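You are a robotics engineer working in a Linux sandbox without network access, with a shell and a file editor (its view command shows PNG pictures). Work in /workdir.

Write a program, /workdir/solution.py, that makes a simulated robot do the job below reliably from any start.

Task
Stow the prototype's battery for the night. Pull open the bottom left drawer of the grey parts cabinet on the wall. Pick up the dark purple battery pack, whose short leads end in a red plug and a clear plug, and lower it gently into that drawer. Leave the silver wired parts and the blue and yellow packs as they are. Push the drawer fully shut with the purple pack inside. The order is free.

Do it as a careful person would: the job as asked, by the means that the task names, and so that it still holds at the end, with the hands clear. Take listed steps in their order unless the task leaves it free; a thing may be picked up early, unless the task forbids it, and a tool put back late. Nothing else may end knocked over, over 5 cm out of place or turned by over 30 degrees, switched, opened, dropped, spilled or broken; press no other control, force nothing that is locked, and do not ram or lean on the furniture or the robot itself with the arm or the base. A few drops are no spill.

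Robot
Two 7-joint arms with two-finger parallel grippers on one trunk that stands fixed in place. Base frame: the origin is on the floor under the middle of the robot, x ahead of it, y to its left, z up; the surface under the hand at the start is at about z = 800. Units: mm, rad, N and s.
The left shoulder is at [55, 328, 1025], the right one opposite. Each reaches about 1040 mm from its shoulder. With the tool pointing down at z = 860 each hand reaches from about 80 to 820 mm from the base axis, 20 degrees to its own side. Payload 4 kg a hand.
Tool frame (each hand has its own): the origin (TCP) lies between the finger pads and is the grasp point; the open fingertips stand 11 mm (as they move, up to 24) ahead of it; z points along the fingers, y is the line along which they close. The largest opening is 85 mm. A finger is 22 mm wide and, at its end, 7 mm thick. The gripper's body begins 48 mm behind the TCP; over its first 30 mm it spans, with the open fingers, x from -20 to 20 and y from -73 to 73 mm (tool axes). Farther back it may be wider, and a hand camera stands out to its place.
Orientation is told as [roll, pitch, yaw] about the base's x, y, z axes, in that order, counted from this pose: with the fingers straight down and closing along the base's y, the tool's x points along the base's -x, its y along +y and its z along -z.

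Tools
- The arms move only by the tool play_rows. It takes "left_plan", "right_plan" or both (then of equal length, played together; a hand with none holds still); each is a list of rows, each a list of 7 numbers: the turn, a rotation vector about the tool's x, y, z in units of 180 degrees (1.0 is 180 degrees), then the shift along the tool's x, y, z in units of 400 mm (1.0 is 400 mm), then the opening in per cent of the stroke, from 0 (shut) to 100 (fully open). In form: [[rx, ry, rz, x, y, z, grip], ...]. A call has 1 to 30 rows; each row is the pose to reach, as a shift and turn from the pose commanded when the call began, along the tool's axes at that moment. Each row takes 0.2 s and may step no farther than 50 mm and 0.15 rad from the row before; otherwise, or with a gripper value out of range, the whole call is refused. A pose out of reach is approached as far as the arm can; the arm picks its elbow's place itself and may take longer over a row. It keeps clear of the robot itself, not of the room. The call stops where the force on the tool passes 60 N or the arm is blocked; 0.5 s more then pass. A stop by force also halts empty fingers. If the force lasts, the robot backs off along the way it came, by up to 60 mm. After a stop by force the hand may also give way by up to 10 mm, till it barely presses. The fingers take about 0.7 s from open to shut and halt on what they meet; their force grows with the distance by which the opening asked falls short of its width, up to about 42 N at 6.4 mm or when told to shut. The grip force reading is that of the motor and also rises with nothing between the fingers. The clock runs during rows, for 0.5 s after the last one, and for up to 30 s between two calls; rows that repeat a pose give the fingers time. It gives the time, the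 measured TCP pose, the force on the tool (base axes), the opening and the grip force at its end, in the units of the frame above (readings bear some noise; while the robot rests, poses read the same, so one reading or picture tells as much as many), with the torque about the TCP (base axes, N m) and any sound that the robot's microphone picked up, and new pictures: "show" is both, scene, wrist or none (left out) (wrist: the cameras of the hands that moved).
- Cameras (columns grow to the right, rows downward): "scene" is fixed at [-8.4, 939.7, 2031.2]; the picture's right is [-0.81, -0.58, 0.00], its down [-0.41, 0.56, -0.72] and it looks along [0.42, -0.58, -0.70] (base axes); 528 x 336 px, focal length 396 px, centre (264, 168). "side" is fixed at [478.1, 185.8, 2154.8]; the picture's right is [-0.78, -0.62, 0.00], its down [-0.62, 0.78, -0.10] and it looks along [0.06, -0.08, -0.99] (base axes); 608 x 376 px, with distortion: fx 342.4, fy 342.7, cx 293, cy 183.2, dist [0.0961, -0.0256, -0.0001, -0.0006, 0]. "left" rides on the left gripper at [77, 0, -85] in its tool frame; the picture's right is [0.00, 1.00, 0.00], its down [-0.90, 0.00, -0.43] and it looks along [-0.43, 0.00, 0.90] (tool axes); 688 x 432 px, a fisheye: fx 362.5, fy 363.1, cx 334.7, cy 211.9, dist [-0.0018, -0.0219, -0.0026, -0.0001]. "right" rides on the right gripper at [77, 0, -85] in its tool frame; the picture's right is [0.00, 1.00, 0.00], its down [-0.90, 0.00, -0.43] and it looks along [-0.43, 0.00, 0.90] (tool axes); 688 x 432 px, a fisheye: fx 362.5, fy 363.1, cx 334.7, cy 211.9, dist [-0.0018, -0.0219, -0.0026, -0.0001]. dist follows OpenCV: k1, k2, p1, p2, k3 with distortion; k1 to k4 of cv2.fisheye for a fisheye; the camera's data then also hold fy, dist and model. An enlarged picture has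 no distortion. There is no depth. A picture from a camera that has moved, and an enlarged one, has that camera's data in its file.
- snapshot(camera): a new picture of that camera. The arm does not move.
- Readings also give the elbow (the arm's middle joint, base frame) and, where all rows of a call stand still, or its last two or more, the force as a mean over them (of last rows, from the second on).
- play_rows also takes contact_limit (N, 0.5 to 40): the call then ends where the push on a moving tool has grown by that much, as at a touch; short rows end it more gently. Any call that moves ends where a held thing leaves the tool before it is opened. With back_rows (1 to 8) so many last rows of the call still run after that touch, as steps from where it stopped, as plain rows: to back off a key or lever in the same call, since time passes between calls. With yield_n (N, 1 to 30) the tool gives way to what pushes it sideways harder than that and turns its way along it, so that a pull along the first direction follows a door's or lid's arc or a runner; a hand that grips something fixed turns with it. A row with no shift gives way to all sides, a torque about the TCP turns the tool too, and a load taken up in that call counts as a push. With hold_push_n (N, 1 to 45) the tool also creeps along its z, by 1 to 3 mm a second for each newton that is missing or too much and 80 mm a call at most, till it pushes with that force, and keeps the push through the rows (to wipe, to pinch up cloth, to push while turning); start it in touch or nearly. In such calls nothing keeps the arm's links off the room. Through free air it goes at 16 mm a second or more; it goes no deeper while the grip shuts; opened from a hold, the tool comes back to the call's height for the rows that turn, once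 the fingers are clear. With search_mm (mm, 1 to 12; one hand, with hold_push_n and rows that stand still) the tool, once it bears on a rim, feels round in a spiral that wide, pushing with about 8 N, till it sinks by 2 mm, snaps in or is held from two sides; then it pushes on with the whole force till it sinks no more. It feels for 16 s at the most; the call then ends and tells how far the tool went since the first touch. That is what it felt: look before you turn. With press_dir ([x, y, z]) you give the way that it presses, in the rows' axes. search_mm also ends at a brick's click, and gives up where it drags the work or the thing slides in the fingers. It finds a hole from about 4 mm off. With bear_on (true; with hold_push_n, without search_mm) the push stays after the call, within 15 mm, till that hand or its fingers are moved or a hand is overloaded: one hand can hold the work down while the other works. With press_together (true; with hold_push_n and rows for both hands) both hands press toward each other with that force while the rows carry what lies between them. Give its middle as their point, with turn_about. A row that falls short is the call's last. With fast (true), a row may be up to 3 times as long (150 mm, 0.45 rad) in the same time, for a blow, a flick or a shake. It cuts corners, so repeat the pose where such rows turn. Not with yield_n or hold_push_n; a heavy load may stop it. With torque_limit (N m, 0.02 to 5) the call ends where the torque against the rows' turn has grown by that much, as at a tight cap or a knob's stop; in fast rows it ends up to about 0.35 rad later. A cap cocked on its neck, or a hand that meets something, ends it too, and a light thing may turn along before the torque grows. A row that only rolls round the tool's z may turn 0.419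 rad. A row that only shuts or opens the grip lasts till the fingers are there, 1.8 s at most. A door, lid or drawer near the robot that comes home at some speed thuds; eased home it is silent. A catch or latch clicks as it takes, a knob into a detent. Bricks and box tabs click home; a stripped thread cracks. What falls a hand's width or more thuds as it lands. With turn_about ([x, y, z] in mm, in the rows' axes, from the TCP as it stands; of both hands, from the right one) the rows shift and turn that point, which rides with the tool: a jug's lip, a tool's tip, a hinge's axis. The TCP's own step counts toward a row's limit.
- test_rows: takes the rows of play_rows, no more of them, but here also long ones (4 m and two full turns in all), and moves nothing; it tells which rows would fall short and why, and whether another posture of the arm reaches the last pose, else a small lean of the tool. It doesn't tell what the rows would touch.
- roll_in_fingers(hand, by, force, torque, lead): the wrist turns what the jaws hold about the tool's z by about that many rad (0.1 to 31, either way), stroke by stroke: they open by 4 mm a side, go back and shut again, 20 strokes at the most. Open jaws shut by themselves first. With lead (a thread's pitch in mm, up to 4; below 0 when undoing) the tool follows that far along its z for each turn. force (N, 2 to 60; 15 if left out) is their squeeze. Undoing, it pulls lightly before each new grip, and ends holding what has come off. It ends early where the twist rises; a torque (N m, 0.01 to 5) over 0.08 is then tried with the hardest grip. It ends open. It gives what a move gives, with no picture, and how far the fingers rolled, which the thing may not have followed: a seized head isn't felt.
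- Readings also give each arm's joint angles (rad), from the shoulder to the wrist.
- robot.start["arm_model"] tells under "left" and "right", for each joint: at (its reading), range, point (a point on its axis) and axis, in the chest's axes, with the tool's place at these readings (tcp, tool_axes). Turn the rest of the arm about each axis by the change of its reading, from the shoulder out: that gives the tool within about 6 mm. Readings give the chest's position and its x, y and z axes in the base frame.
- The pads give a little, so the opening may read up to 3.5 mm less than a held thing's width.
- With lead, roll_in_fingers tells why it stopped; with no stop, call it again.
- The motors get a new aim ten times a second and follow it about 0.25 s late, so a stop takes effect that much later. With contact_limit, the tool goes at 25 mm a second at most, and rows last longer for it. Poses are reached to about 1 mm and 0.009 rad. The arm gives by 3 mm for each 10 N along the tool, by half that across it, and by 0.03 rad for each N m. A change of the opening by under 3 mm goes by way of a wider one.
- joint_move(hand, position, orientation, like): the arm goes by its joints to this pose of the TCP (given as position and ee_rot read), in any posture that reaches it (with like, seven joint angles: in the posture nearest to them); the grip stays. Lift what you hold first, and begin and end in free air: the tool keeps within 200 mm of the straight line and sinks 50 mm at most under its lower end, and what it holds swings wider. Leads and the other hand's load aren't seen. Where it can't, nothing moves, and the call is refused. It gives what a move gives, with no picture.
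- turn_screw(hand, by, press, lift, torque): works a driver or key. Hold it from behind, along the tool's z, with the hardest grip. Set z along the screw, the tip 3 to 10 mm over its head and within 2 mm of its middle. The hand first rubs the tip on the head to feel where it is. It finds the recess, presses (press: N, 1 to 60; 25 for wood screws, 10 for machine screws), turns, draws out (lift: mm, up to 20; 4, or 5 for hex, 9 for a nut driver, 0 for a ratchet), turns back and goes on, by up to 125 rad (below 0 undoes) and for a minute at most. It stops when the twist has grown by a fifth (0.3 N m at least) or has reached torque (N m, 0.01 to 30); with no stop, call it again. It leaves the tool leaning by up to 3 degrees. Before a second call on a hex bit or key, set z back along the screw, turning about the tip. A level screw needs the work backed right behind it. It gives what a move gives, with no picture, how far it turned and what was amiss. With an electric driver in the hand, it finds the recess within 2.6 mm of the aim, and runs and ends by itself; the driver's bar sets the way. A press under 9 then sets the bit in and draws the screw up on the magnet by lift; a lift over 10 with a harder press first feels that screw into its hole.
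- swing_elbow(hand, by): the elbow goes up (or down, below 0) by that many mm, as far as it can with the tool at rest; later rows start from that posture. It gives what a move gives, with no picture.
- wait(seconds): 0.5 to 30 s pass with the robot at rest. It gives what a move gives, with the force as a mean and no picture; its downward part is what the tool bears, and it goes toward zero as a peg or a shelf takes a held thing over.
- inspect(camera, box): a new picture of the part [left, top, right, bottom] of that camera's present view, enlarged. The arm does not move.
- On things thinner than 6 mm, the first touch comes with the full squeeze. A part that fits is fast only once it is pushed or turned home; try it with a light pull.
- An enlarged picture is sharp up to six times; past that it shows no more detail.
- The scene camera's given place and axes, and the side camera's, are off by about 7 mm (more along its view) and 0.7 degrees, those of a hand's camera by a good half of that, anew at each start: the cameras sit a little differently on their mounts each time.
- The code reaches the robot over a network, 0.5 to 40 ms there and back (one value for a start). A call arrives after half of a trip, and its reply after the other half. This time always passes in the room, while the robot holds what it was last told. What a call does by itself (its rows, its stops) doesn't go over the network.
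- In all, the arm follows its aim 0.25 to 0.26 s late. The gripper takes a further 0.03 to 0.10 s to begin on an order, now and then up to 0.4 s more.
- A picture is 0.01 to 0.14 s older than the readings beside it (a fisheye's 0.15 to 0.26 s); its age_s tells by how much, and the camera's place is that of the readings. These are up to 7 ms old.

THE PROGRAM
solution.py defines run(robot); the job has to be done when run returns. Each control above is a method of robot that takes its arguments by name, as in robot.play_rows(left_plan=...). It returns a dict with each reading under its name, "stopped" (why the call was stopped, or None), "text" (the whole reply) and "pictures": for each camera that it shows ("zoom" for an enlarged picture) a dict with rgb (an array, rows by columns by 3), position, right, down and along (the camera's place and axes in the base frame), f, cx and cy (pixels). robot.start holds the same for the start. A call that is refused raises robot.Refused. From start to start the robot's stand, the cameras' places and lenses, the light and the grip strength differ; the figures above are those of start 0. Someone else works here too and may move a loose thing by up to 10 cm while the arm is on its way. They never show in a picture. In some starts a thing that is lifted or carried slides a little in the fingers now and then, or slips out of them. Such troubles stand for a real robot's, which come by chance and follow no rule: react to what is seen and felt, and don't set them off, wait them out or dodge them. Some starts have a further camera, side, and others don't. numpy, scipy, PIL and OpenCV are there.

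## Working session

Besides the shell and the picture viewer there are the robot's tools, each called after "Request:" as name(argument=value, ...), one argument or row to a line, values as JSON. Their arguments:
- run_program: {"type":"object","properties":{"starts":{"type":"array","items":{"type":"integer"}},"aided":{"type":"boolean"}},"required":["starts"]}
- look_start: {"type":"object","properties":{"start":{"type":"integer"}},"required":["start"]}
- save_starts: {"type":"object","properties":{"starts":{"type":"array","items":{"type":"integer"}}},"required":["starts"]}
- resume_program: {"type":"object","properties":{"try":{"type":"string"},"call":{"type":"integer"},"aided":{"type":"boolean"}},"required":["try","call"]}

Start 0 reads:
time: 0.0
left_position: [373.7, 335.2, 1129.5]
left_ee_rot: [0.0, -0.002, 0.0]
left_ft_force: [0.0, -0.6, 0.1]
left_torque: [0.02, 0.01, 0.04]
left_gripper_width: 85.1
left_grip_force: 0.1
left_joint angles: [-1.906, -0.367, -1.346, 1.567, -0.36, 1.653, -2.597]
left_elbow: [103.0, 176.8, 1414.9]
right_position: [373.6, -335.3, 1129.3]
right_ee_rot: [0.0, 0.0, 0.0]
right_ft_force: [-0.4, -0.5, -0.2]
right_torque: [0.01, -0.03, 0.01]
right_gripper_width: 85.2
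right_grip_force: 0.1
right_joint angles: [-1.227, 0.44, -1.775, 1.567, 0.433, 1.66, 2.615]
right_elbow: [104.7, -497.6, 1410.2]
chest position: [-0.1, 0.1, 1024.8]
chest axes: [[1.0, 0.0, 0.0], [0.0, 1.0, 0.0], [0.0, 0.0, 1.0]]
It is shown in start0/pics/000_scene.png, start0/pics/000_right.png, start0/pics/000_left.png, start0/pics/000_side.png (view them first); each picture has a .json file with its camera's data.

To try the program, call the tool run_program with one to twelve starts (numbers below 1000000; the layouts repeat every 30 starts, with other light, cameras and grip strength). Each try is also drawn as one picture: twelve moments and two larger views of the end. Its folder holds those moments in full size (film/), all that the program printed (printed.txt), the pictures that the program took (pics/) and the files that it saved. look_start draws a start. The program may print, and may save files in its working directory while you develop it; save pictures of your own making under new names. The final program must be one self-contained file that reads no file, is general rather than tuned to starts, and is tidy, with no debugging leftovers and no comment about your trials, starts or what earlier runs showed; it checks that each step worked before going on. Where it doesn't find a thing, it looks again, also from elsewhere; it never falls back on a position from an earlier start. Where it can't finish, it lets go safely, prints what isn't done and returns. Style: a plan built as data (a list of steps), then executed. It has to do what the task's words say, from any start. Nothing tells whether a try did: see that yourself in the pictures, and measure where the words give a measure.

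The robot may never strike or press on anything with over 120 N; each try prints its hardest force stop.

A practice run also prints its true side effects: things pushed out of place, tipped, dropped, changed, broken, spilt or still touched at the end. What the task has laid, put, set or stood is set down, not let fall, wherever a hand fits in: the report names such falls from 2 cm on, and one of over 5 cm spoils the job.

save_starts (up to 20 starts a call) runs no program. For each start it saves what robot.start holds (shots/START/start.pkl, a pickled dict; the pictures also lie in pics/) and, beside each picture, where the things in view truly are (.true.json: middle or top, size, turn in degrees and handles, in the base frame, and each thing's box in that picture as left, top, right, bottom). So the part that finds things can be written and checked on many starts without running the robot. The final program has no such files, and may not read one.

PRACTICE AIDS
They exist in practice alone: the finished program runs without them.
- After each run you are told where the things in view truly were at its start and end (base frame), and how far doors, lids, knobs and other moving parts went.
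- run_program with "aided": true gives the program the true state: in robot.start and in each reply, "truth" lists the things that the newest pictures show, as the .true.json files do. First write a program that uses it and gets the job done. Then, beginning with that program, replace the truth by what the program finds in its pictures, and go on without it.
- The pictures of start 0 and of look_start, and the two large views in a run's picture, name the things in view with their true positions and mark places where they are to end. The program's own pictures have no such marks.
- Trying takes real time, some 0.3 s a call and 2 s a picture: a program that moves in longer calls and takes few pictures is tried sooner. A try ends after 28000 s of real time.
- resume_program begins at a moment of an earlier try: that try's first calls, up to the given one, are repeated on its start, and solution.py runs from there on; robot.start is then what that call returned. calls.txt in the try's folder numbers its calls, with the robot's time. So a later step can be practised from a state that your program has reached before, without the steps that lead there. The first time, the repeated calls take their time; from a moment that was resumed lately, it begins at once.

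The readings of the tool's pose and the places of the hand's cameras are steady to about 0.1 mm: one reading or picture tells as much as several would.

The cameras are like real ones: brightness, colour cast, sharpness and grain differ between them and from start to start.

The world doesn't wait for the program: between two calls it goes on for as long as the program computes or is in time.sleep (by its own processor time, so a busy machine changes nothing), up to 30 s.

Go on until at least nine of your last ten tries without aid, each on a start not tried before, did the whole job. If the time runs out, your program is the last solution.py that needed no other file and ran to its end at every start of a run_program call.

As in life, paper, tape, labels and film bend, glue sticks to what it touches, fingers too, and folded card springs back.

```bash
cd /workdir; ls -laR . | head -50; cat start0/pics/*.json; nproc; python3 -V; pip list 2>/dev/null
```

```text
.:
total 16
drwxr-xr-x  4 agent agent 4096 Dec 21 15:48 .
drwxr-xr-x 22 root  root  4096 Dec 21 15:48 ..
drwxr-xr-x  2 agent agent 4096 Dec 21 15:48 pics
drwxr-xr-x  3 agent agent 4096 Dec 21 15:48 start0

./pics:
total 8
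drwxr-xr-x 2 agent agent 4096 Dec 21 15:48 .
drwxr-xr-x 4 agent agent 4096 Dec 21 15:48 ..

./start0:
total 12
drwxr-xr-x 3 agent agent 4096 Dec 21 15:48 .
drwxr-xr-x 4 agent agent 4096 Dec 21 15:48 ..
drwxr-xr-x 2 agent agent 4096 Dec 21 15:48 pics

./start0/pics:
total 1268
drwxr-xr-x 2 agent agent   4096 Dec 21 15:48 .
drwxr-xr-x 3 agent agent   4096 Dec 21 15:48 ..
-rw-r--r-- 1 agent agent    273 Jan  1  1970 000_left.json
-rw-r--r-- 1 agent agent 353164 Jan  1  1970 000_left.png
-rw-r--r-- 1 agent agent    275 Jan  1  1970 000_right.json
-rw-r--r-- 1 agent agent 338349 Jan  1  1970 000_right.png
-rw-r--r-- 1 agent agent    196 Jan  1  1970 000_scene.json
-rw-r--r-- 1 agent agent 260259 Jan  1  1970 000_scene.png
-rw-r--r-- 1 agent agent    276 Jan  1  1970 000_side.json
-rw-r--r-- 1 agent agent 313559 Jan  1  1970 000_side.png
{"position": [297.9, 335.8, 1213.7], "right": [0.0005, 1.0, -0.0009], "down": [0.9032, -0.0002, 0.4293], "along": [0.4293, -0.001, -0.9032], "f": 362.5, "cx": 334.7, "cy": 211.9, "fy": 363.1, "dist": [-0.0018, -0.0219, -0.0026, -0.0001], "model": "fisheye", "age_s": 0.224}{"position": [296.6, -335.2, 1213.9], "right": [-0.0001, 1.0, -0.0011], "down": [0.9039, 0.0006, 0.4277], "along": [0.4277, -0.0009, -0.9039], "f": 362.5, "cx": 334.7, "cy": 211.9, "fy": 363.1, "dist": [-0.0018, -0.0219, -0.0026, -0.0001], "model": "fisheye", "age_s": 0.186}{"position": [-8.4, 939.7, 2031.2], "right": [-0.8122, -0.5833, 0.0], "down": [-0.4056, 0.5647, -0.7188], "along": [0.4193, -0.5838, -0.6953], "f": 395.7, "cx": 264.0, "cy": 168.0, "age_s": 0.018}{"position": [478.1, 185.8, 2154.8], "right": [-0.7807, -0.6249, 0.0], "down": [-0.6215, 0.7765, -0.1038], "along": [0.0649, -0.081, -0.9946], "f": 342.4, "cx": 293.0, "cy": 183.2, "fy": 342.7, "dist": [0.0961, -0.0256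, -0.0001, -0.0006, 0], "model": "radial", "age_s": 0.026}2
Python 3.13.15
```

View /workdir/start0/pics/000_scene.png

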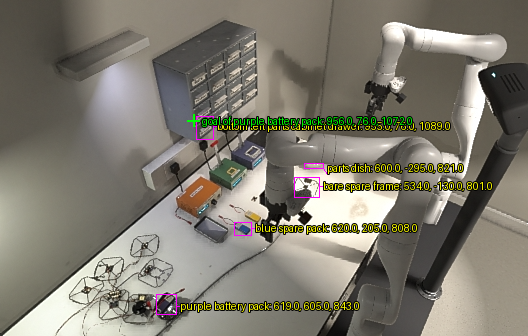

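View /workdir/start0/pics/000_right.png

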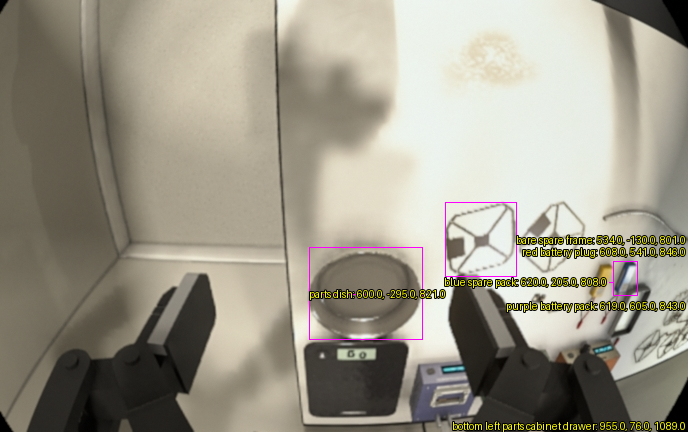

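View /workdir/start0/pics/000_left.png

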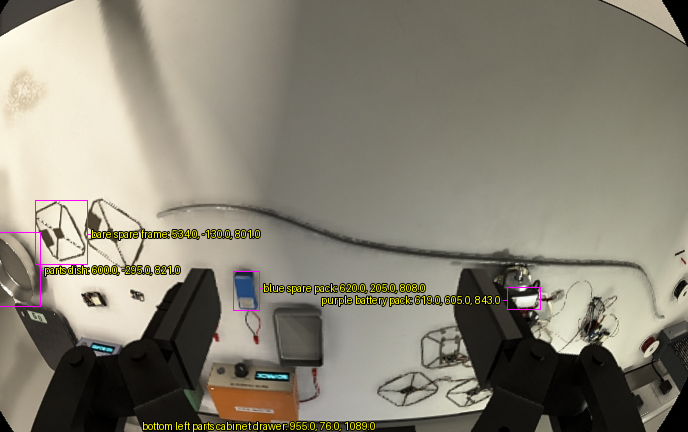

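View /workdir/start0/pics/000_side.png

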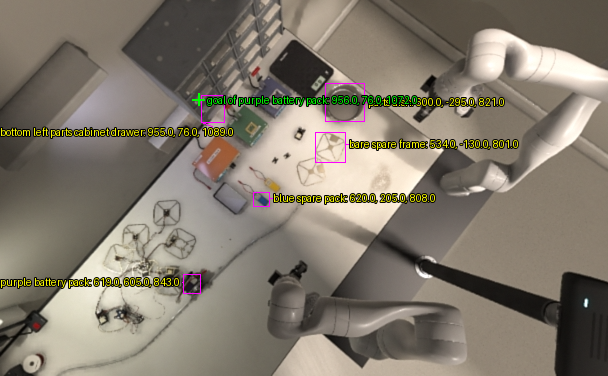

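Request:
save_starts(
  starts=[0,1,2,3,4,5,6,7,8,9,10,11,12,13,14,15,16,17,18,19],
)

```text
shots/0: start.pkl, pics/000_scene.true.json, pics/000_right.true.json, pics/000_left.true.json, pics/000_side.true.json
shots/1: start.pkl, pics/000_scene.true.json, pics/000_right.true.json, pics/000_left.true.json, pics/000_side.true.json
shots/2: start.pkl, pics/000_scene.true.json, pics/000_right.true.json, pics/000_left.true.json, pics/000_side.true.json
shots/3: start.pkl, pics/000_scene.true.json, pics/000_right.true.json, pics/000_left.true.json, pics/000_side.true.json
shots/4: start.pkl, pics/000_scene.true.json, pics/000_right.true.json, pics/000_left.true.json, pics/000_side.true.json
shots/5: start.pkl, pics/000_scene.true.json, pics/000_right.true.json, pics/000_left.true.json, pics/000_side.true.json
shots/6: start.pkl, pics/000_scene.true.json, pics/000_right.true.json, pics/000_left.true.json, pics/000_side.true.json
shots/7: start.pkl, pics/000_scene.true.json, pics/000_right.true.json, pics/000_left.true.json, pics/000_side.true.json
shots/8: start.pkl, pics/000_scene.true.json, pics/000_right.true.json, pics/000_left.true.json, pics/000_side.true.json
shots/9: start.pkl, pics/000_scene.true.json, pics/000_right.true.json, pics/000_left.true.json, pics/000_side.true.json
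shots/10: start.pkl, pics/000_scene.true.json, pics/000_right.true.json, pics/000_left.true.json, pics/000_side.true.json
shots/11: start.pkl, pics/000_scene.true.json, pics/000_right.true.json, pics/000_left.true.json, pics/000_side.true.json
shots/12: start.pkl, pics/000_scene.true.json, pics/000_right.true.json, pics/000_left.true.json, pics/000_side.true.json
shots/13: start.pkl, pics/000_scene.true.json, pics/000_right.true.json, pics/000_left.true.json, pics/000_side.true.json
shots/14: start.pkl, pics/000_scene.true.json, pics/000_right.true.json, pics/000_left.true.json, pics/000_side.true.json
shots/15: start.pkl, pics/000_scene.true.json, pics/000_right.true.json, pics/000_left.true.json, pics/000_side.true.json
shots/16: start.pkl, pics/000_scene.true.json, pics/000_right.true.json, pics/000_left.true.json, pics/000_side.true.json
shots/17: start.pkl, pics/000_scene.true.json, pics/000_right.true.json, pics/000_left.true.json, pics/000_side.true.json
shots/18: start.pkl, pics/000_scene.true.json, pics/000_right.true.json, pics/000_left.true.json, pics/000_side.true.json
shots/19: start.pkl, pics/000_scene.true.json, pics/000_right.true.json, pics/000_left.true.json, pics/000_side.true.json
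```

```bash
cd /workdir; ls -R shots/0 shots/1; cat shots/0/pics/000_scene.true.json; echo; cat shots/0/pics/000_left.true.json; python3 -c "
import pickle
d=pickle.load(open('shots/0/start.pkl','rb'))
for k,v in d.items():
    if k=='pictures':
        for c,p in v.items(): print(c,{a:(b if a!='rgb' else b.shape) for a,b in p.items()})
    else: print(k,v)
"
```

```text
shots/0:
pics
start.pkl

shots/0/pics:
000_left.json
000_left.png
000_left.true.json
000_right.json
000_right.png
000_right.true.json
000_scene.json
000_scene.png
000_scene.true.json
000_side.json
000_side.png
000_side.true.json

shots/1:
pics
start.pkl

shots/1/pics:
000_left.json
000_left.png
000_left.true.json
000_right.json
000_right.png
000_right.true.json
000_scene.json
000_scene.png
000_scene.true.json
000_side.json
000_side.png
000_side.true.json
{"time_s": 0.0, "things": [{"name": "bottom left parts cabinet drawer", "centre": [955.0, 76.0, 1089.0], "handles": [[872.0, 76.0, 1104.0]], "moves": "slides", "axis": [-1.0, 0.0, 0.0], "now": 0.0, "shut_open": [0.0, 125.0], "box": [196, 116, 213, 139]}, {"name": "purple battery pack", "centre": [619.0, 605.0, 843.0], "size": [63.0, 28.0, 16.0], "yaw": -88.0, "tilt": 0, "foot_top_z": [835.0, 851.0], "box": [156, 294, 176, 314]}, {"name": "bottom left parts cabinet drawer inside", "top": [956.0, 76.0, 1072.0], "size": [83.0, 145.0], "yaw": -90.0}, {"name": "parts dish", "centre": [600.0, -295.0, 821.0], "size": [150.0, 146.0, 42.0], "yaw": -90.0, "tilt": 0, "foot_top_z": [800.0, 842.0], "box": [304, 163, 323, 168]}, {"name": "bare spare frame", "centre": [534.0, -130.0, 801.0], "size": [123.0, 122.0, 2.0], "yaw": -20.0, "tilt": 0, "foot_top_z": [800.0, 802.0], "box": [294, 177, 319, 197]}, {"name": "red battery plug", "centre": [608.0, 541.0, 846.0], "size":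 [7.0, 4.0, 18.0], "yaw": 162.0, "tilt": 82, "foot_top_z": [843.0, 849.0]}, {"name": "blue spare pack", "centre": [620.0, 205.0, 808.0], "size": [63.0, 28.0, 16.0], "yaw": 0.0, "tilt": 0, "foot_top_z": [800.0, 816.0], "box": [234, 222, 251, 235]}]}
{"time_s": 0.0, "things": [{"name": "bottom left parts cabinet drawer", "centre": [955.0, 76.0, 1089.0], "handles": [[872.0, 76.0, 1104.0]], "moves": "slides", "axis": [-1.0, 0.0, 0.0], "now": 0.0, "shut_open": [0.0, 125.0], "box": [142, 495, 165, 514]}, {"name": "purple battery pack", "centre": [619.0, 605.0, 843.0], "size": [63.0, 28.0, 16.0], "yaw": -88.0, "tilt": 0, "foot_top_z": [835.0, 851.0], "box": [507, 287, 540, 309]}, {"name": "bottom left parts cabinet drawer inside", "top": [956.0, 76.0, 1072.0], "size": [83.0, 145.0], "yaw": -90.0}, {"name": "parts dish", "centre": [600.0, -295.0, 821.0], "size": [150.0, 146.0, 42.0], "yaw": -90.0, "tilt": 0, "foot_top_z": [800.0, 842.0], "box": [-15, 232, 40, 306]}, {"name": "bare spare frame", "centre": [534.0, -130.0, 801.0], "size": [123.0, 122.0, 2.0], "yaw": -20.0, "tilt": 0, "foot_top_z": [800.0, 802.0], "box": [35, 200, 87, 264]}, {"name": "red battery plug", "centre": [608.0, 541.0, 846.0], "size": [7.0, 4.0, 18.0], "yaw": 162.0, "tilt": 82, "foot_top_z": [843.0, 849.0]}, {"name": "blue spare pack", "centre": [620.0, 205.0, 808.0], "size": [63.0, 28.0, 16.0], "yaw": 0.0, "tilt": 0, "foot_top_z": [800.0, 816.0], "box": [233, 271, 259, 310]}]}stopped None
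text time: 0.0
left_position: [373.7, 335.2, 1129.5]
left_ee_rot: [0.0, -0.002, 0.0]
left_ft_force: [0.0, -0.6, 0.1]
left_torque: [0.02, 0.01, 0.04]
left_gripper_width: 85.1
left_grip_force: 0.1
left_joint angles: [-1.906, -0.367, -1.346, 1.567, -0.36, 1.653, -2.597]
left_elbow: [103.0, 176.8, 1414.9]
right_position: [373.6, -335.3, 1129.3]
right_ee_rot: [0.0, 0.0, 0.0]
right_ft_force: [-0.4, -0.5, -0.2]
right_torque: [0.01, -0.03, 0.01]
right_gripper_width: 85.2
right_grip_force: 0.1
right_joint angles: [-1.227, 0.44, -1.775, 1.567, 0.433, 1.66, 2.615]
right_elbow: [104.7, -497.6, 1410.2]
chest position: [-0.1, 0.1, 1024.8]
chest axes: [[1.0, 0.0, 0.0], [0.0, 1.0, 0.0], [0.0, 0.0, 1.0]]
time 0.0
left_position [373.7, 335.2, 1129.5]
left_ee_rot [0.0, -0.002, 0.0]
left_ft_force [0.0, -0.6, 0.1]
left_torque [0.02, 0.01, 0.04]
left_gripper_width 85.1
left_grip_force 0.1
left_joint angles [-1.906, -0.367, -1.346, 1.567, -0.36, 1.653, -2.597]
left_elbow [103.0, 176.8, 1414.9]
right_position [373.6, -335.3, 1129.3]
right_ee_rot [0.0, 0.0, 0.0]
right_ft_force [-0.4, -0.5, -0.2]
right_torque [0.01, -0.03, 0.01]
right_gripper_width 85.2
right_grip_force 0.1
right_joint angles [-1.227, 0.44, -1.775, 1.567, 0.433, 1.66, 2.615]
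right_elbow [104.7, -497.6, 1410.2]
chest position [-0.1, 0.1, 1024.8]
chest axes [[1.0, 0.0, 0.0], [0.0, 1.0, 0.0], [0.0, 0.0, 1.0]]
scene {'position': array([  -8.4,  939.7, 2031.2]), 'right': array([-0.8122, -0.5833,  0.    ]), 'down': array([-0.4056,  0.5647, -0.7188]), 'along': array([ 0.4193, -0.5838, -0.6953]), 'f': 395.7, 'cx': 264.0, 'cy': 168.0, 'age_s': 0.018, 'rgb': (336, 528, 3)}
right {'position': array([ 296.6, -335.2, 1213.9]), 'right': array([-1.0e-04,  1.0e+00, -1.1e-03]), 'down': array([9.039e-01, 6.000e-04, 4.277e-01]), 'along': array([ 4.277e-01, -9.000e-04, -9.039e-01]), 'f': 362.5, 'cx': 334.7, 'cy': 211.9, 'fy': 363.1, 'dist': array([-0.0018, -0.0219, -0.0026, -0.0001]), 'model': 'fisheye', 'age_s': 0.186, 'rgb': (432, 688, 3)}
left {'position': array([ 297.9,  335.8, 1213.7]), 'right': array([ 5.e-04,  1.e+00, -9.e-04]), 'down': array([ 9.032e-01, -2.000e-04,  4.293e-01]), 'along': array([ 0.4293, -0.001 , -0.9032]), 'f': 362.5, 'cx': 334.7, 'cy': 211.9, 'fy': 363.1, 'dist': array([-0.0018, -0.0219, -0.0026, -0.0001]), 'model': 'fisheye', 'age_s': 0.224, 'rgb': (432, 688, 3)}
side {'position': array([ 478.1,  185.8, 2154.8]), 'right': array([-0.7807, -0.6249,  0.    ]), 'down': array([-0.6215,  0.7765, -0.1038]), 'along': array([ 0.0649, -0.081 , -0.9946]), 'f': 342.4, 'cx': 293.0, 'cy': 183.2, 'fy': 342.7, 'dist': array([ 0.0961, -0.0256, -0.0001, -0.0006,  0.    ]), 'model': 'radial', 'age_s': 0.026, 'rgb': (376, 608, 3)}
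arm_model {'left': {'at': [-1.90573, -0.36739, -1.34635, 1.56765, -0.35954, 1.65248, -2.59705], 'range': [[-3.05433, 3.05433], [-2.19911, 2.19911], [-3.05433, 3.05433], [0.03491, 2.53073], [-3.05433, 3.05433], [-2.04204, 2.04204], [-3.05433, 3.05433]], 'point': [[60.0, 330.0, -128.4], [54.9, 328.2, 0.0], [73.7, 254.8, 196.3], [101.8, 178.4, 390.5], [282.8, 280.9, 405.5], [373.2, 335.3, 414.3], [373.6, 335.2, 246.8]], 'axis': [[0.0, 0.0, -1.0], [-0.9445, -0.3287, 0.0], [0.118, -0.3392, 0.9333], [-0.5093, 0.7861, 0.3501], [0.8528, 0.5156, 0.0829], [-0.5173, 0.8558, -0.0005], [0.0015, 0.0002, -1.0]], 'slides': [False, False, False, False, False, False, False], 'tcp': [373.8, 335.3, 104.8], 'tool_axes': [[-1.0, 0.0007, -0.0015], [0.0007, 1.0, 0.0002], [0.0015, 0.0002, -1.0]]}, 'right': {'at': [-1.22766, 0.44035, -1.77483, 1.56765, 0.43232, 1.65998, 2.61503], 'range': [[-3.05433, 3.05433], [-2.19911, 2.19911], [-3.05433, 3.05433], [0.03491, 2.53073], [-3.05433, 3.05433], [-2.04204, 2.04204], [-3.05433, 3.05433]], 'point': [[60.0, -330.0, -128.4], [54.9, -331.8, 0.0], [79.1, -418.4, 190.3], [106.2, -498.0, 383.3], [282.5, -388.7, 404.5], [373.6, -335.5, 414.0], [373.5, -335.4, 246.5]], 'axis': [[0.0, 0.0, 1.0], [0.9417, 0.3364, 0.0], [-0.1434, 0.4014, -0.9046], [-0.4888, 0.7661, 0.4174], [-0.861, -0.5007, -0.0892], [-0.5027, 0.8645, 0.0001], [0.0, -0.0001, 1.0]], 'slides': [False, False, False, False, False, False, False], 'tcp': [373.5, -335.3, 104.5], 'tool_axes': [[-1.0, -0.0001, 0.0], [-0.0001, 1.0, 0.0001], [0.0, 0.0001, -1.0]]}}
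```

Request:
save_starts(
  starts=[20,21,22,23,24,25,26,27,28,29],
)

```text
shots/20: start.pkl, pics/000_scene.true.json, pics/000_right.true.json, pics/000_left.true.json, pics/000_side.true.json
shots/21: start.pkl, pics/000_scene.true.json, pics/000_right.true.json, pics/000_left.true.json, pics/000_side.true.json
shots/22: start.pkl, pics/000_scene.true.json, pics/000_right.true.json, pics/000_left.true.json, pics/000_side.true.json
shots/23: start.pkl, pics/000_scene.true.json, pics/000_right.true.json, pics/000_left.true.json, pics/000_side.true.json
shots/24: start.pkl, pics/000_scene.true.json, pics/000_right.true.json, pics/000_left.true.json, pics/000_side.true.json
shots/25: start.pkl, pics/000_scene.true.json, pics/000_right.true.json, pics/000_left.true.json, pics/000_side.true.json
shots/26: start.pkl, pics/000_scene.true.json, pics/000_right.true.json, pics/000_left.true.json, pics/000_side.true.json
shots/27: start.pkl, pics/000_scene.true.json, pics/000_right.true.json, pics/000_left.true.json, pics/000_side.true.json
shots/28: start.pkl, pics/000_scene.true.json, pics/000_right.true.json, pics/000_left.true.json, pics/000_side.true.json
shots/29: start.pkl, pics/000_scene.true.json, pics/000_right.true.json, pics/000_left.true.json, pics/000_side.true.json
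```

```bash
cd /workdir; python3 -c "
import pickle,json,glob,os
for s in range(30):
    if not os.path.exists(f'shots/{s}/start.pkl'): continue
    d=pickle.load(open(f'shots/{s}/start.pkl','rb'))
    T={}
    for f in glob.glob(f'shots/{s}/pics/*.true.json'):
        for t in json.load(open(f))['things']: T[t['name']]=t
    dr=T.get('bottom left parts cabinet drawer',{});p=T.get('purple battery pack',{});i=T.get('bottom left parts cabinet drawer inside',{});pl=T.get('red battery plug',{})
    print(s,list(d['pictures']),d['left_position'],d['chest position'],'\n   D',dr.get('centre'),dr.get('handles'),dr.get('axis'),dr.get('shut_open'),i.get('top'),i.get('size'),'\n   P',p.get('centre'),p.get('size'),p.get('yaw'),p.get('tilt'),pl.get('centre'), 'B',T.get('blue spare pack',{}).get('centre'), [k for k in T if k not in ('bottom left parts cabinet drawer','purple battery pack','bottom left parts cabinet drawer inside','red battery plug','blue spare pack','parts dish','bare spare frame')])
"
```

```text
0 ['scene', 'right', 'left', 'side'] [373.7, 335.2, 1129.5] [-0.1, 0.1, 1024.8] 
   D [955.0, 76.0, 1089.0] [[872.0, 76.0, 1104.0]] [-1.0, 0.0, 0.0] [0.0, 125.0] [956.0, 76.0, 1072.0] [83.0, 145.0] 
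   P [619.0, 605.0, 843.0] [63.0, 28.0, 16.0] -88.0 0 [608.0, 541.0, 846.0] B [620.0, 205.0, 808.0] []
1 ['scene', 'right', 'left', 'side'] [373.8, 335.3, 1129.6] [-0.1, 0.1, 1024.7] 
   D [955.0, 76.0, 1089.0] [[872.0, 76.0, 1104.0]] [-1.0, 0.0, 0.0] [0.0, 125.0] [956.0, 76.0, 1072.0] [83.0, 145.0] 
   P [619.0, 605.0, 843.0] [63.0, 28.0, 16.0] -88.0 0 [608.0, 541.0, 846.0] B [620.0, 205.0, 808.0] []
2 ['scene', 'right', 'left', 'side'] [373.5, 335.4, 1129.2] [0.0, -0.0, 1024.7] 
   D [955.0, 76.0, 1089.0] [[872.0, 76.0, 1104.0]] [-1.0, 0.0, 0.0] [0.0, 125.0] [956.0, 76.0, 1072.0] [83.0, 145.0] 
   P [619.0, 605.0, 843.0] [63.0, 28.0, 16.0] -88.0 0 [608.0, 541.0, 846.0] B [620.0, 205.0, 808.0] []
3 ['scene', 'right', 'left', 'side'] [373.6, 335.4, 1129.4] [0.1, 0.1, 1024.8] 
   D [955.0, 76.0, 1089.0] [[872.0, 76.0, 1104.0]] [-1.0, 0.0, 0.0] [0.0, 125.0] [956.0, 76.0, 1072.0] [83.0, 145.0] 
   P [619.0, 605.0, 843.0] [63.0, 28.0, 16.0] -88.0 0 [608.0, 541.0, 846.0] B [620.0, 205.0, 808.0] []
4 ['scene', 'right', 'left', 'side'] [373.8, 335.2, 1129.5] [0.0, 0.2, 1024.7] 
   D [955.0, 76.0, 1089.0] [[872.0, 76.0, 1104.0]] [-1.0, 0.0, 0.0] [0.0, 125.0] None None 
   P [619.0, 605.0, 843.0] [63.0, 28.0, 16.0] -88.0 0 [608.0, 541.0, 846.0] B [620.0, 205.0, 808.0] []
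5 ['scene', 'right', 'left', 'side'] [374.1, 335.2, 1129.4] [0.0, -0.0, 1024.9] 
   D [955.0, 76.0, 1089.0] [[872.0, 76.0, 1104.0]] [-1.0, 0.0, 0.0] [0.0, 125.0] [956.0, 76.0, 1072.0] [83.0, 145.0] 
   P [619.0, 605.0, 843.0] [63.0, 28.0, 16.0] -88.0 0 [608.0, 541.0, 846.0] B [620.0, 205.0, 808.0] []
6 ['scene', 'right', 'left', 'side'] [373.8, 335.2, 1129.6] [-0.3, 0.1, 1024.8] 
   D [955.0, 76.0, 1089.0] [[872.0, 76.0, 1104.0]] [-1.0, 0.0, 0.0] [0.0, 125.0] [956.0, 76.0, 1072.0] [83.0, 145.0] 
   P [619.0, 605.0, 843.0] [63.0, 28.0, 16.0] -88.0 0 [608.0, 541.0, 846.0] B [620.0, 205.0, 808.0] []
7 ['scene', 'right', 'left', 'side'] [373.6, 335.4, 1129.3] [0.2, -0.1, 1024.6] 
   D [955.0, 76.0, 1089.0] [[872.0, 76.0, 1104.0]] [-1.0, 0.0, 0.0] [0.0, 125.0] [956.0, 76.0, 1072.0] [83.0, 145.0] 
   P [619.0, 605.0, 843.0] [63.0, 28.0, 16.0] -88.0 0 [608.0, 541.0, 846.0] B [620.0, 205.0, 808.0] []
8 ['scene', 'right', 'left', 'side'] [373.6, 335.2, 1129.5] [0.1, 0.0, 1024.8] 
   D [955.0, 76.0, 1089.0] [[872.0, 76.0, 1104.0]] [-1.0, 0.0, 0.0] [0.0, 125.0] None None 
   P [619.0, 605.0, 843.0] [63.0, 28.0, 16.0] -88.0 0 [608.0, 541.0, 846.0] B [620.0, 205.0, 808.0] []
9 ['scene', 'right', 'left', 'side'] [373.6, 335.3, 1129.5] [-0.2, 0.1, 1024.9] 
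   D [955.0, 76.0, 1089.0] [[872.0, 76.0, 1104.0]] [-1.0, 0.0, 0.0] [0.0, 125.0] [956.0, 76.0, 1072.0] [83.0, 145.0] 
   P [619.0, 605.0, 843.0] [63.0, 28.0, 16.0] -88.0 0 [608.0, 541.0, 846.0] B [620.0, 205.0, 808.0] []
10 ['scene', 'right', 'left', 'side'] [373.5, 335.4, 1129.3] [0.3, -0.0, 1024.8] 
   D [955.0, 76.0, 1089.0] [[872.0, 76.0, 1104.0]] [-1.0, 0.0, 0.0] [0.0, 125.0] [956.0, 76.0, 1072.0] [83.0, 145.0] 
   P [619.0, 605.0, 843.0] [63.0, 28.0, 16.0] -88.0 0 [608.0, 541.0, 846.0] B [620.0, 205.0, 808.0] []
11 ['scene', 'right', 'left', 'side'] [373.7, 335.3, 1129.4] [0.0, 0.1, 1024.7] 
   D [955.0, 76.0, 1089.0] [[872.0, 76.0, 1104.0]] [-1.0, 0.0, 0.0] [0.0, 125.0] [956.0, 76.0, 1072.0] [83.0, 145.0] 
   P [619.0, 605.0, 843.0] [63.0, 28.0, 16.0] -88.0 0 [608.0, 541.0, 846.0] B [620.0, 205.0, 808.0] []
12 ['scene', 'right', 'left', 'side'] [373.7, 335.3, 1129.6] [0.0, -0.0, 1024.7] 
   D [955.0, 76.0, 1089.0] [[872.0, 76.0, 1104.0]] [-1.0, 0.0, 0.0] [0.0, 125.0] [956.0, 76.0, 1072.0] [83.0, 145.0] 
   P [619.0, 605.0, 843.0] [63.0, 28.0, 16.0] -88.0 0 [608.0, 541.0, 846.0] B [620.0, 205.0, 808.0] []
13 ['scene', 'right', 'left', 'side'] [373.9, 335.2, 1129.7] [-0.0, 0.0, 1025.1] 
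   D [955.0, 76.0, 1089.0] [[872.0, 76.0, 1104.0]] [-1.0, 0.0, 0.0] [0.0, 125.0] [956.0, 76.0, 1072.0] [83.0, 145.0] 
   P [619.0, 605.0, 843.0] [63.0, 28.0, 16.0] -88.0 0 [608.0, 541.0, 846.0] B [620.0, 205.0, 808.0] []
14 ['scene', 'right', 'left', 'side'] [373.9, 335.2, 1129.4] [0.1, -0.1, 1024.7] 
   D [955.0, 76.0, 1089.0] [[872.0, 76.0, 1104.0]] [-1.0, 0.0, 0.0] [0.0, 125.0] [956.0, 76.0, 1072.0] [83.0, 145.0] 
   P [619.0, 605.0, 843.0] [63.0, 28.0, 16.0] -88.0 0 [608.0, 541.0, 846.0] B [620.0, 205.0, 808.0] []
15 ['scene', 'right', 'left', 'side'] [373.6, 335.4, 1129.3] [0.0, 0.1, 1024.7] 
   D [955.0, 76.0, 1089.0] [[872.0, 76.0, 1104.0]] [-1.0, 0.0, 0.0] [0.0, 125.0] [956.0, 76.0, 1072.0] [83.0, 145.0] 
   P [619.0, 605.0, 843.0] [63.0, 28.0, 16.0] -88.0 0 [608.0, 541.0, 846.0] B [620.0, 205.0, 808.0] []
16 ['scene', 'right', 'left', 'side'] [373.7, 335.3, 1129.7] [-0.1, -0.1, 1024.8] 
   D [955.0, 76.0, 1089.0] [[872.0, 76.0, 1104.0]] [-1.0, 0.0, 0.0] [0.0, 125.0] [956.0, 76.0, 1072.0] [83.0, 145.0] 
   P [619.0, 605.0, 843.0] [63.0, 28.0, 16.0] -88.0 0 [608.0, 541.0, 846.0] B [620.0, 205.0, 808.0] []
17 ['scene', 'right', 'left', 'side'] [373.9, 335.1, 1129.4] [0.1, 0.0, 1024.8] 
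   D [955.0, 76.0, 1089.0] [[872.0, 76.0, 1104.0]] [-1.0, 0.0, 0.0] [0.0, 125.0] [956.0, 76.0, 1072.0] [83.0, 145.0] 
   P [619.0, 605.0, 843.0] [63.0, 28.0, 16.0] -88.0 0 [608.0, 541.0, 846.0] B [620.0, 205.0, 808.0] []
18 ['scene', 'right', 'left', 'side'] [373.8, 335.4, 1129.4] [0.0, -0.1, 1025.0] 
   D [955.0, 76.0, 1089.0] [[872.0, 76.0, 1104.0]] [-1.0, 0.0, 0.0] [0.0, 125.0] None None 
   P [619.0, 605.0, 843.0] [63.0, 28.0, 16.0] -88.0 0 [608.0, 541.0, 846.0] B [620.0, 205.0, 808.0] []
19 ['scene', 'right', 'left', 'side'] [373.5, 335.6, 1129.3] [-0.2, 0.0, 1024.9] 
   D [955.0, 76.0, 1089.0] [[872.0, 76.0, 1104.0]] [-1.0, 0.0, 0.0] [0.0, 125.0] [956.0, 76.0, 1072.0] [83.0, 145.0] 
   P [619.0, 605.0, 843.0] [63.0, 28.0, 16.0] -88.0 0 [608.0, 541.0, 846.0] B [620.0, 205.0, 808.0] []
20 ['scene', 'right', 'left', 'side'] [373.5, 335.3, 1129.3] [-0.0, -0.1, 1024.7] 
   D [955.0, 76.0, 1089.0] [[872.0, 76.0, 1104.0]] [-1.0, 0.0, 0.0] [0.0, 125.0] [956.0, 76.0, 1072.0] [83.0, 145.0] 
   P [619.0, 605.0, 843.0] [63.0, 28.0, 16.0] -88.0 0 [608.0, 541.0, 846.0] B [620.0, 205.0, 808.0] []
21 ['scene', 'right', 'left', 'side'] [373.7, 335.4, 1129.7] [-0.1, 0.3, 1024.6] 
   D [955.0, 76.0, 1089.0] [[872.0, 76.0, 1104.0]] [-1.0, 0.0, 0.0] [0.0, 125.0] None None 
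   P [619.0, 605.0, 843.0] [63.0, 28.0, 16.0] -88.0 0 [608.0, 541.0, 846.0] B [620.0, 205.0, 808.0] []
22 ['scene', 'right', 'left', 'side'] [373.7, 335.3, 1129.5] [0.1, 0.1, 1024.6] 
   D [955.0, 76.0, 1089.0] [[872.0, 76.0, 1104.0]] [-1.0, 0.0, 0.0] [0.0, 125.0] [956.0, 76.0, 1072.0] [83.0, 145.0] 
   P [619.0, 605.0, 843.0] [63.0, 28.0, 16.0] -88.0 0 [608.0, 541.0, 846.0] B [620.0, 205.0, 808.0] []
23 ['scene', 'right', 'left', 'side'] [373.4, 335.4, 1129.3] [0.1, 0.0, 1024.6] 
   D [955.0, 76.0, 1089.0] [[872.0, 76.0, 1104.0]] [-1.0, 0.0, 0.0] [0.0, 125.0] [956.0, 76.0, 1072.0] [83.0, 145.0] 
   P [619.0, 605.0, 843.0] [63.0, 28.0, 16.0] -88.0 0 [608.0, 541.0, 846.0] B [620.0, 205.0, 808.0] []
24 ['scene', 'right', 'left', 'side'] [374.0, 335.4, 1129.5] [0.0, 0.1, 1024.8] 
   D [955.0, 76.0, 1089.0] [[872.0, 76.0, 1104.0]] [-1.0, 0.0, 0.0] [0.0, 125.0] [956.0, 76.0, 1072.0] [83.0, 145.0] 
   P [619.0, 605.0, 843.0] [63.0, 28.0, 16.0] -88.0 0 [608.0, 541.0, 846.0] B [620.0, 205.0, 808.0] []
25 ['scene', 'right', 'left', 'side'] [373.4, 335.5, 1129.2] [-0.2, 0.1, 1024.8] 
   D [955.0, 76.0, 1089.0] [[872.0, 76.0, 1104.0]] [-1.0, 0.0, 0.0] [0.0, 125.0] [956.0, 76.0, 1072.0] [83.0, 145.0] 
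   P [619.0, 605.0, 843.0] [63.0, 28.0, 16.0] -88.0 0 [608.0, 541.0, 846.0] B [620.0, 205.0, 808.0] []
26 ['scene', 'right', 'left', 'side'] [373.6, 335.5, 1129.3] [-0.1, -0.0, 1024.8] 
   D [955.0, 76.0, 1089.0] [[872.0, 76.0, 1104.0]] [-1.0, 0.0, 0.0] [0.0, 125.0] [956.0, 76.0, 1072.0] [83.0, 145.0] 
   P [619.0, 605.0, 843.0] [63.0, 28.0, 16.0] -88.0 0 [608.0, 541.0, 846.0] B [620.0, 205.0, 808.0] []
27 ['scene', 'right', 'left', 'side'] [373.5, 335.3, 1129.4] [0.1, -0.0, 1024.7] 
   D [955.0, 76.0, 1089.0] [[872.0, 76.0, 1104.0]] [-1.0, 0.0, 0.0] [0.0, 125.0] [956.0, 76.0, 1072.0] [83.0, 145.0] 
   P [619.0, 605.0, 843.0] [63.0, 28.0, 16.0] -88.0 0 [608.0, 541.0, 846.0] B [620.0, 205.0, 808.0] []
28 ['scene', 'right', 'left', 'side'] [373.9, 335.6, 1129.4] [-0.1, 0.2, 1024.9] 
   D [955.0, 76.0, 1089.0] [[872.0, 76.0, 1104.0]] [-1.0, 0.0, 0.0] [0.0, 125.0] [956.0, 76.0, 1072.0] [83.0, 145.0] 
   P [619.0, 605.0, 843.0] [63.0, 28.0, 16.0] -88.0 0 [608.0, 541.0, 846.0] B [620.0, 205.0, 808.0] []
29 ['scene', 'right', 'left', 'side'] [373.8, 335.3, 1129.3] [-0.1, 0.0, 1024.8] 
   D [955.0, 76.0, 1089.0] [[872.0, 76.0, 1104.0]] [-1.0, 0.0, 0.0] [0.0, 125.0] None None 
   P [619.0, 605.0, 843.0] [63.0, 28.0, 16.0] -88.0 0 [608.0, 541.0, 846.0] B [620.0, 205.0, 808.0] []
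```

```bash
cd /workdir; mkdir -p dev view; cat > dev/mont.py <<'E'
import pickle,sys,cv2,numpy as np
def load(s): return pickle.load(open(f'/workdir/shots/{s}/start.pkl','rb'))
if __name__=='__main__':
    for cam in ['scene','left','side']:
        ims=[]
        for s in range(12):
            d=load(s); im=cv2.resize(d['pictures'][cam]['rgb'],(528,336))[:,:,::-1].copy()
            cv2.putText(im,str(s),(5,20),0,0.7,(0,0,255),2); ims.append(im)
        cv2.imwrite(f'view/m_{cam}.png',np.vstack([np.hstack(ims[i:i+3]) for i in range(0,12,3)]))
    for s in range(30):
        d=load(s)
        print(s,[(c,p['rgb'].shape[:2],p['f'],p['position'].tolist()) for c,p in d['pictures'].items() if c!='right'])
E
python3 dev/mont.py
```

```text
0 [('scene', (336, 528), 395.7, [-8.4, 939.7, 2031.2]), ('left', (432, 688), 362.5, [297.9, 335.8, 1213.7]), ('side', (376, 608), 342.4, [478.1, 185.8, 2154.8])]
1 [('scene', (336, 528), 298.1, [109.8, 715.9, 1774.5]), ('left', (432, 688), 362.5, [298.1, 334.8, 1213.6]), ('side', (376, 608), 389.0, [528.0, 294.6, 2154.9])]
2 [('scene', (336, 528), 400.5, [-104.2, 992.0, 1888.2]), ('left', (432, 688), 362.5, [295.4, 334.8, 1213.2]), ('side', (376, 608), 354.9, [504.7, 431.3, 2120.9])]
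3 [('scene', (336, 528), 292.8, [351.4, 724.2, 1930.1]), ('left', (432, 688), 362.5, [294.9, 336.6, 1212.3]), ('side', (376, 608), 504.6, [527.5, -172.1, 2112.4])]
4 [('scene', (336, 528), 461.6, [-440.6, 1102.1, 2128.1]), ('left', (432, 688), 362.5, [297.0, 337.1, 1213.3]), ('side', (376, 608), 337.1, [451.5, 412.3, 2114.2])]
5 [('scene', (336, 528), 297.4, [134.3, 828.5, 1677.1]), ('left', (432, 688), 362.5, [298.1, 334.6, 1213.4]), ('side', (376, 608), 504.6, [543.0, -196.5, 2106.5])]
6 [('scene', (336, 528), 407.6, [3.6, 793.9, 2151.3]), ('left', (432, 688), 362.5, [298.2, 334.4, 1213.5]), ('side', (376, 608), 427.8, [701.3, 58.2, 2175.8])]
7 [('scene', (336, 528), 438.5, [758.5, -503.3, 1943.2]), ('left', (432, 688), 362.5, [296.2, 334.3, 1213.5]), ('side', (376, 608), 504.6, [597.5, 80.3, 2172.1])]
8 [('scene', (336, 528), 297.5, [101.6, 651.9, 1819.8]), ('left', (432, 688), 362.5, [297.6, 334.5, 1213.8]), ('side', (376, 608), 504.6, [680.9, 71.1, 2176.6])]
9 [('scene', (336, 528), 318.4, [871.9, 892.9, 1842.5]), ('left', (432, 688), 362.5, [296.4, 336.5, 1213.6]), ('side', (376, 608), 501.8, [551.6, 257.0, 2163.3])]
10 [('scene', (336, 528), 400.9, [-41.0, 883.8, 2052.2]), ('left', (432, 688), 362.5, [297.2, 336.7, 1213.4]), ('side', (376, 608), 371.0, [463.1, 326.3, 2136.4])]
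11 [('scene', (336, 528), 399.0, [-90.4, 1029.5, 1859.2]), ('left', (432, 688), 362.5, [295.9, 334.2, 1213.6]), ('side', (376, 608), 377.5, [377.7, 330.3, 2111.0])]
12 [('scene', (336, 528), 413.8, [704.8, -553.7, 1897.7]), ('left', (432, 688), 362.5, [298.2, 336.2, 1213.6]), ('side', (376, 608), 504.6, [644.1, 103.2, 2177.2])]
13 [('scene', (336, 528), 293.0, [152.4, 628.9, 1877.9]), ('left', (432, 688), 362.5, [295.9, 335.8, 1213.8]), ('side', (376, 608), 504.6, [469.8, -73.4, 2128.2])]
14 [('scene', (336, 528), 413.5, [28.3, 701.3, 2220.7]), ('left', (432, 688), 362.5, [296.6, 336.1, 1212.9]), ('side', (376, 608), 504.6, [679.1, -0.7, 2168.4])]
15 [('scene', (336, 528), 290.5, [92.2, 509.9, 1898.0]), ('left', (432, 688), 362.5, [296.7, 334.0, 1213.2]), ('side', (376, 608), 504.6, [548.5, -12.6, 2155.1])]
16 [('scene', (336, 528), 298.4, [131.8, 759.9, 1753.2]), ('left', (432, 688), 362.5, [296.8, 336.4, 1213.8]), ('side', (376, 608), 504.6, [488.9, 100.1, 2156.5])]
17 [('scene', (336, 528), 404.9, [-27.3, 1027.5, 1925.9]), ('left', (432, 688), 362.5, [297.6, 336.3, 1213.2]), ('side', (376, 608), 321.7, [541.1, 216.4, 2165.1])]
18 [('scene', (336, 528), 280.7, [615.5, 1015.8, 1700.7]), ('left', (432, 688), 362.5, [296.2, 334.1, 1213.5]), ('side', (376, 608), 326.2, [554.0, 206.5, 2167.7])]
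19 [('scene', (336, 528), 433.5, [718.9, -713.9, 1708.1]), ('left', (432, 688), 362.5, [297.6, 334.4, 1213.4]), ('side', (376, 608), 354.2, [307.4, 211.2, 2099.4])]
20 [('scene', (336, 528), 287.4, [334.0, 771.7, 1884.2]), ('left', (432, 688), 362.5, [297.5, 334.6, 1213.7]), ('side', (376, 608), 504.6, [449.4, 116.4, 2148.0])]
21 [('scene', (336, 528), 311.1, [778.2, 869.4, 1883.0]), ('left', (432, 688), 362.5, [295.2, 336.1, 1213.5]), ('side', (376, 608), 345.7, [397.7, 382.3, 2106.3])]
22 [('scene', (336, 528), 292.1, [65.9, 571.1, 1840.1]), ('left', (432, 688), 362.5, [298.1, 334.9, 1213.5]), ('side', (376, 608), 294.1, [533.0, 215.0, 2164.0])]
23 [('scene', (336, 528), 400.0, [665.2, -649.2, 1796.9]), ('left', (432, 688), 362.5, [296.7, 337.1, 1213.2]), ('side', (376, 608), 359.0, [372.7, 359.1, 2103.3])]
24 [('scene', (336, 528), 406.7, [682.2, -571.3, 1883.8]), ('left', (432, 688), 362.5, [298.2, 335.2, 1213.5]), ('side', (376, 608), 412.7, [636.4, 418.8, 2142.2])]
25 [('scene', (336, 528), 296.3, [656.2, 892.9, 1861.6]), ('left', (432, 688), 362.5, [297.2, 336.6, 1213.1]), ('side', (376, 608), 504.6, [559.9, 70.7, 2166.8])]
26 [('scene', (336, 528), 305.7, [893.8, 1030.1, 1648.6]), ('left', (432, 688), 362.5, [297.6, 334.8, 1213.6]), ('side', (376, 608), 441.8, [335.0, 259.4, 2106.3])]
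27 [('scene', (336, 528), 282.5, [246.5, 870.2, 1728.4]), ('left', (432, 688), 362.5, [295.4, 335.2, 1213.4]), ('side', (376, 608), 504.6, [729.6, -186.5, 2122.6])]
28 [('scene', (336, 528), 287.9, [654.6, 967.1, 1775.0]), ('left', (432, 688), 362.5, [296.3, 334.4, 1213.1]), ('side', (376, 608), 504.6, [449.0, -127.4, 2108.9])]
29 [('scene', (336, 528), 458.5, [754.0, -579.4, 1874.1]), ('left', (432, 688), 362.5, [297.3, 336.0, 1213.5]), ('side', (376, 608), 294.2, [532.6, 206.1, 2164.4])]
```

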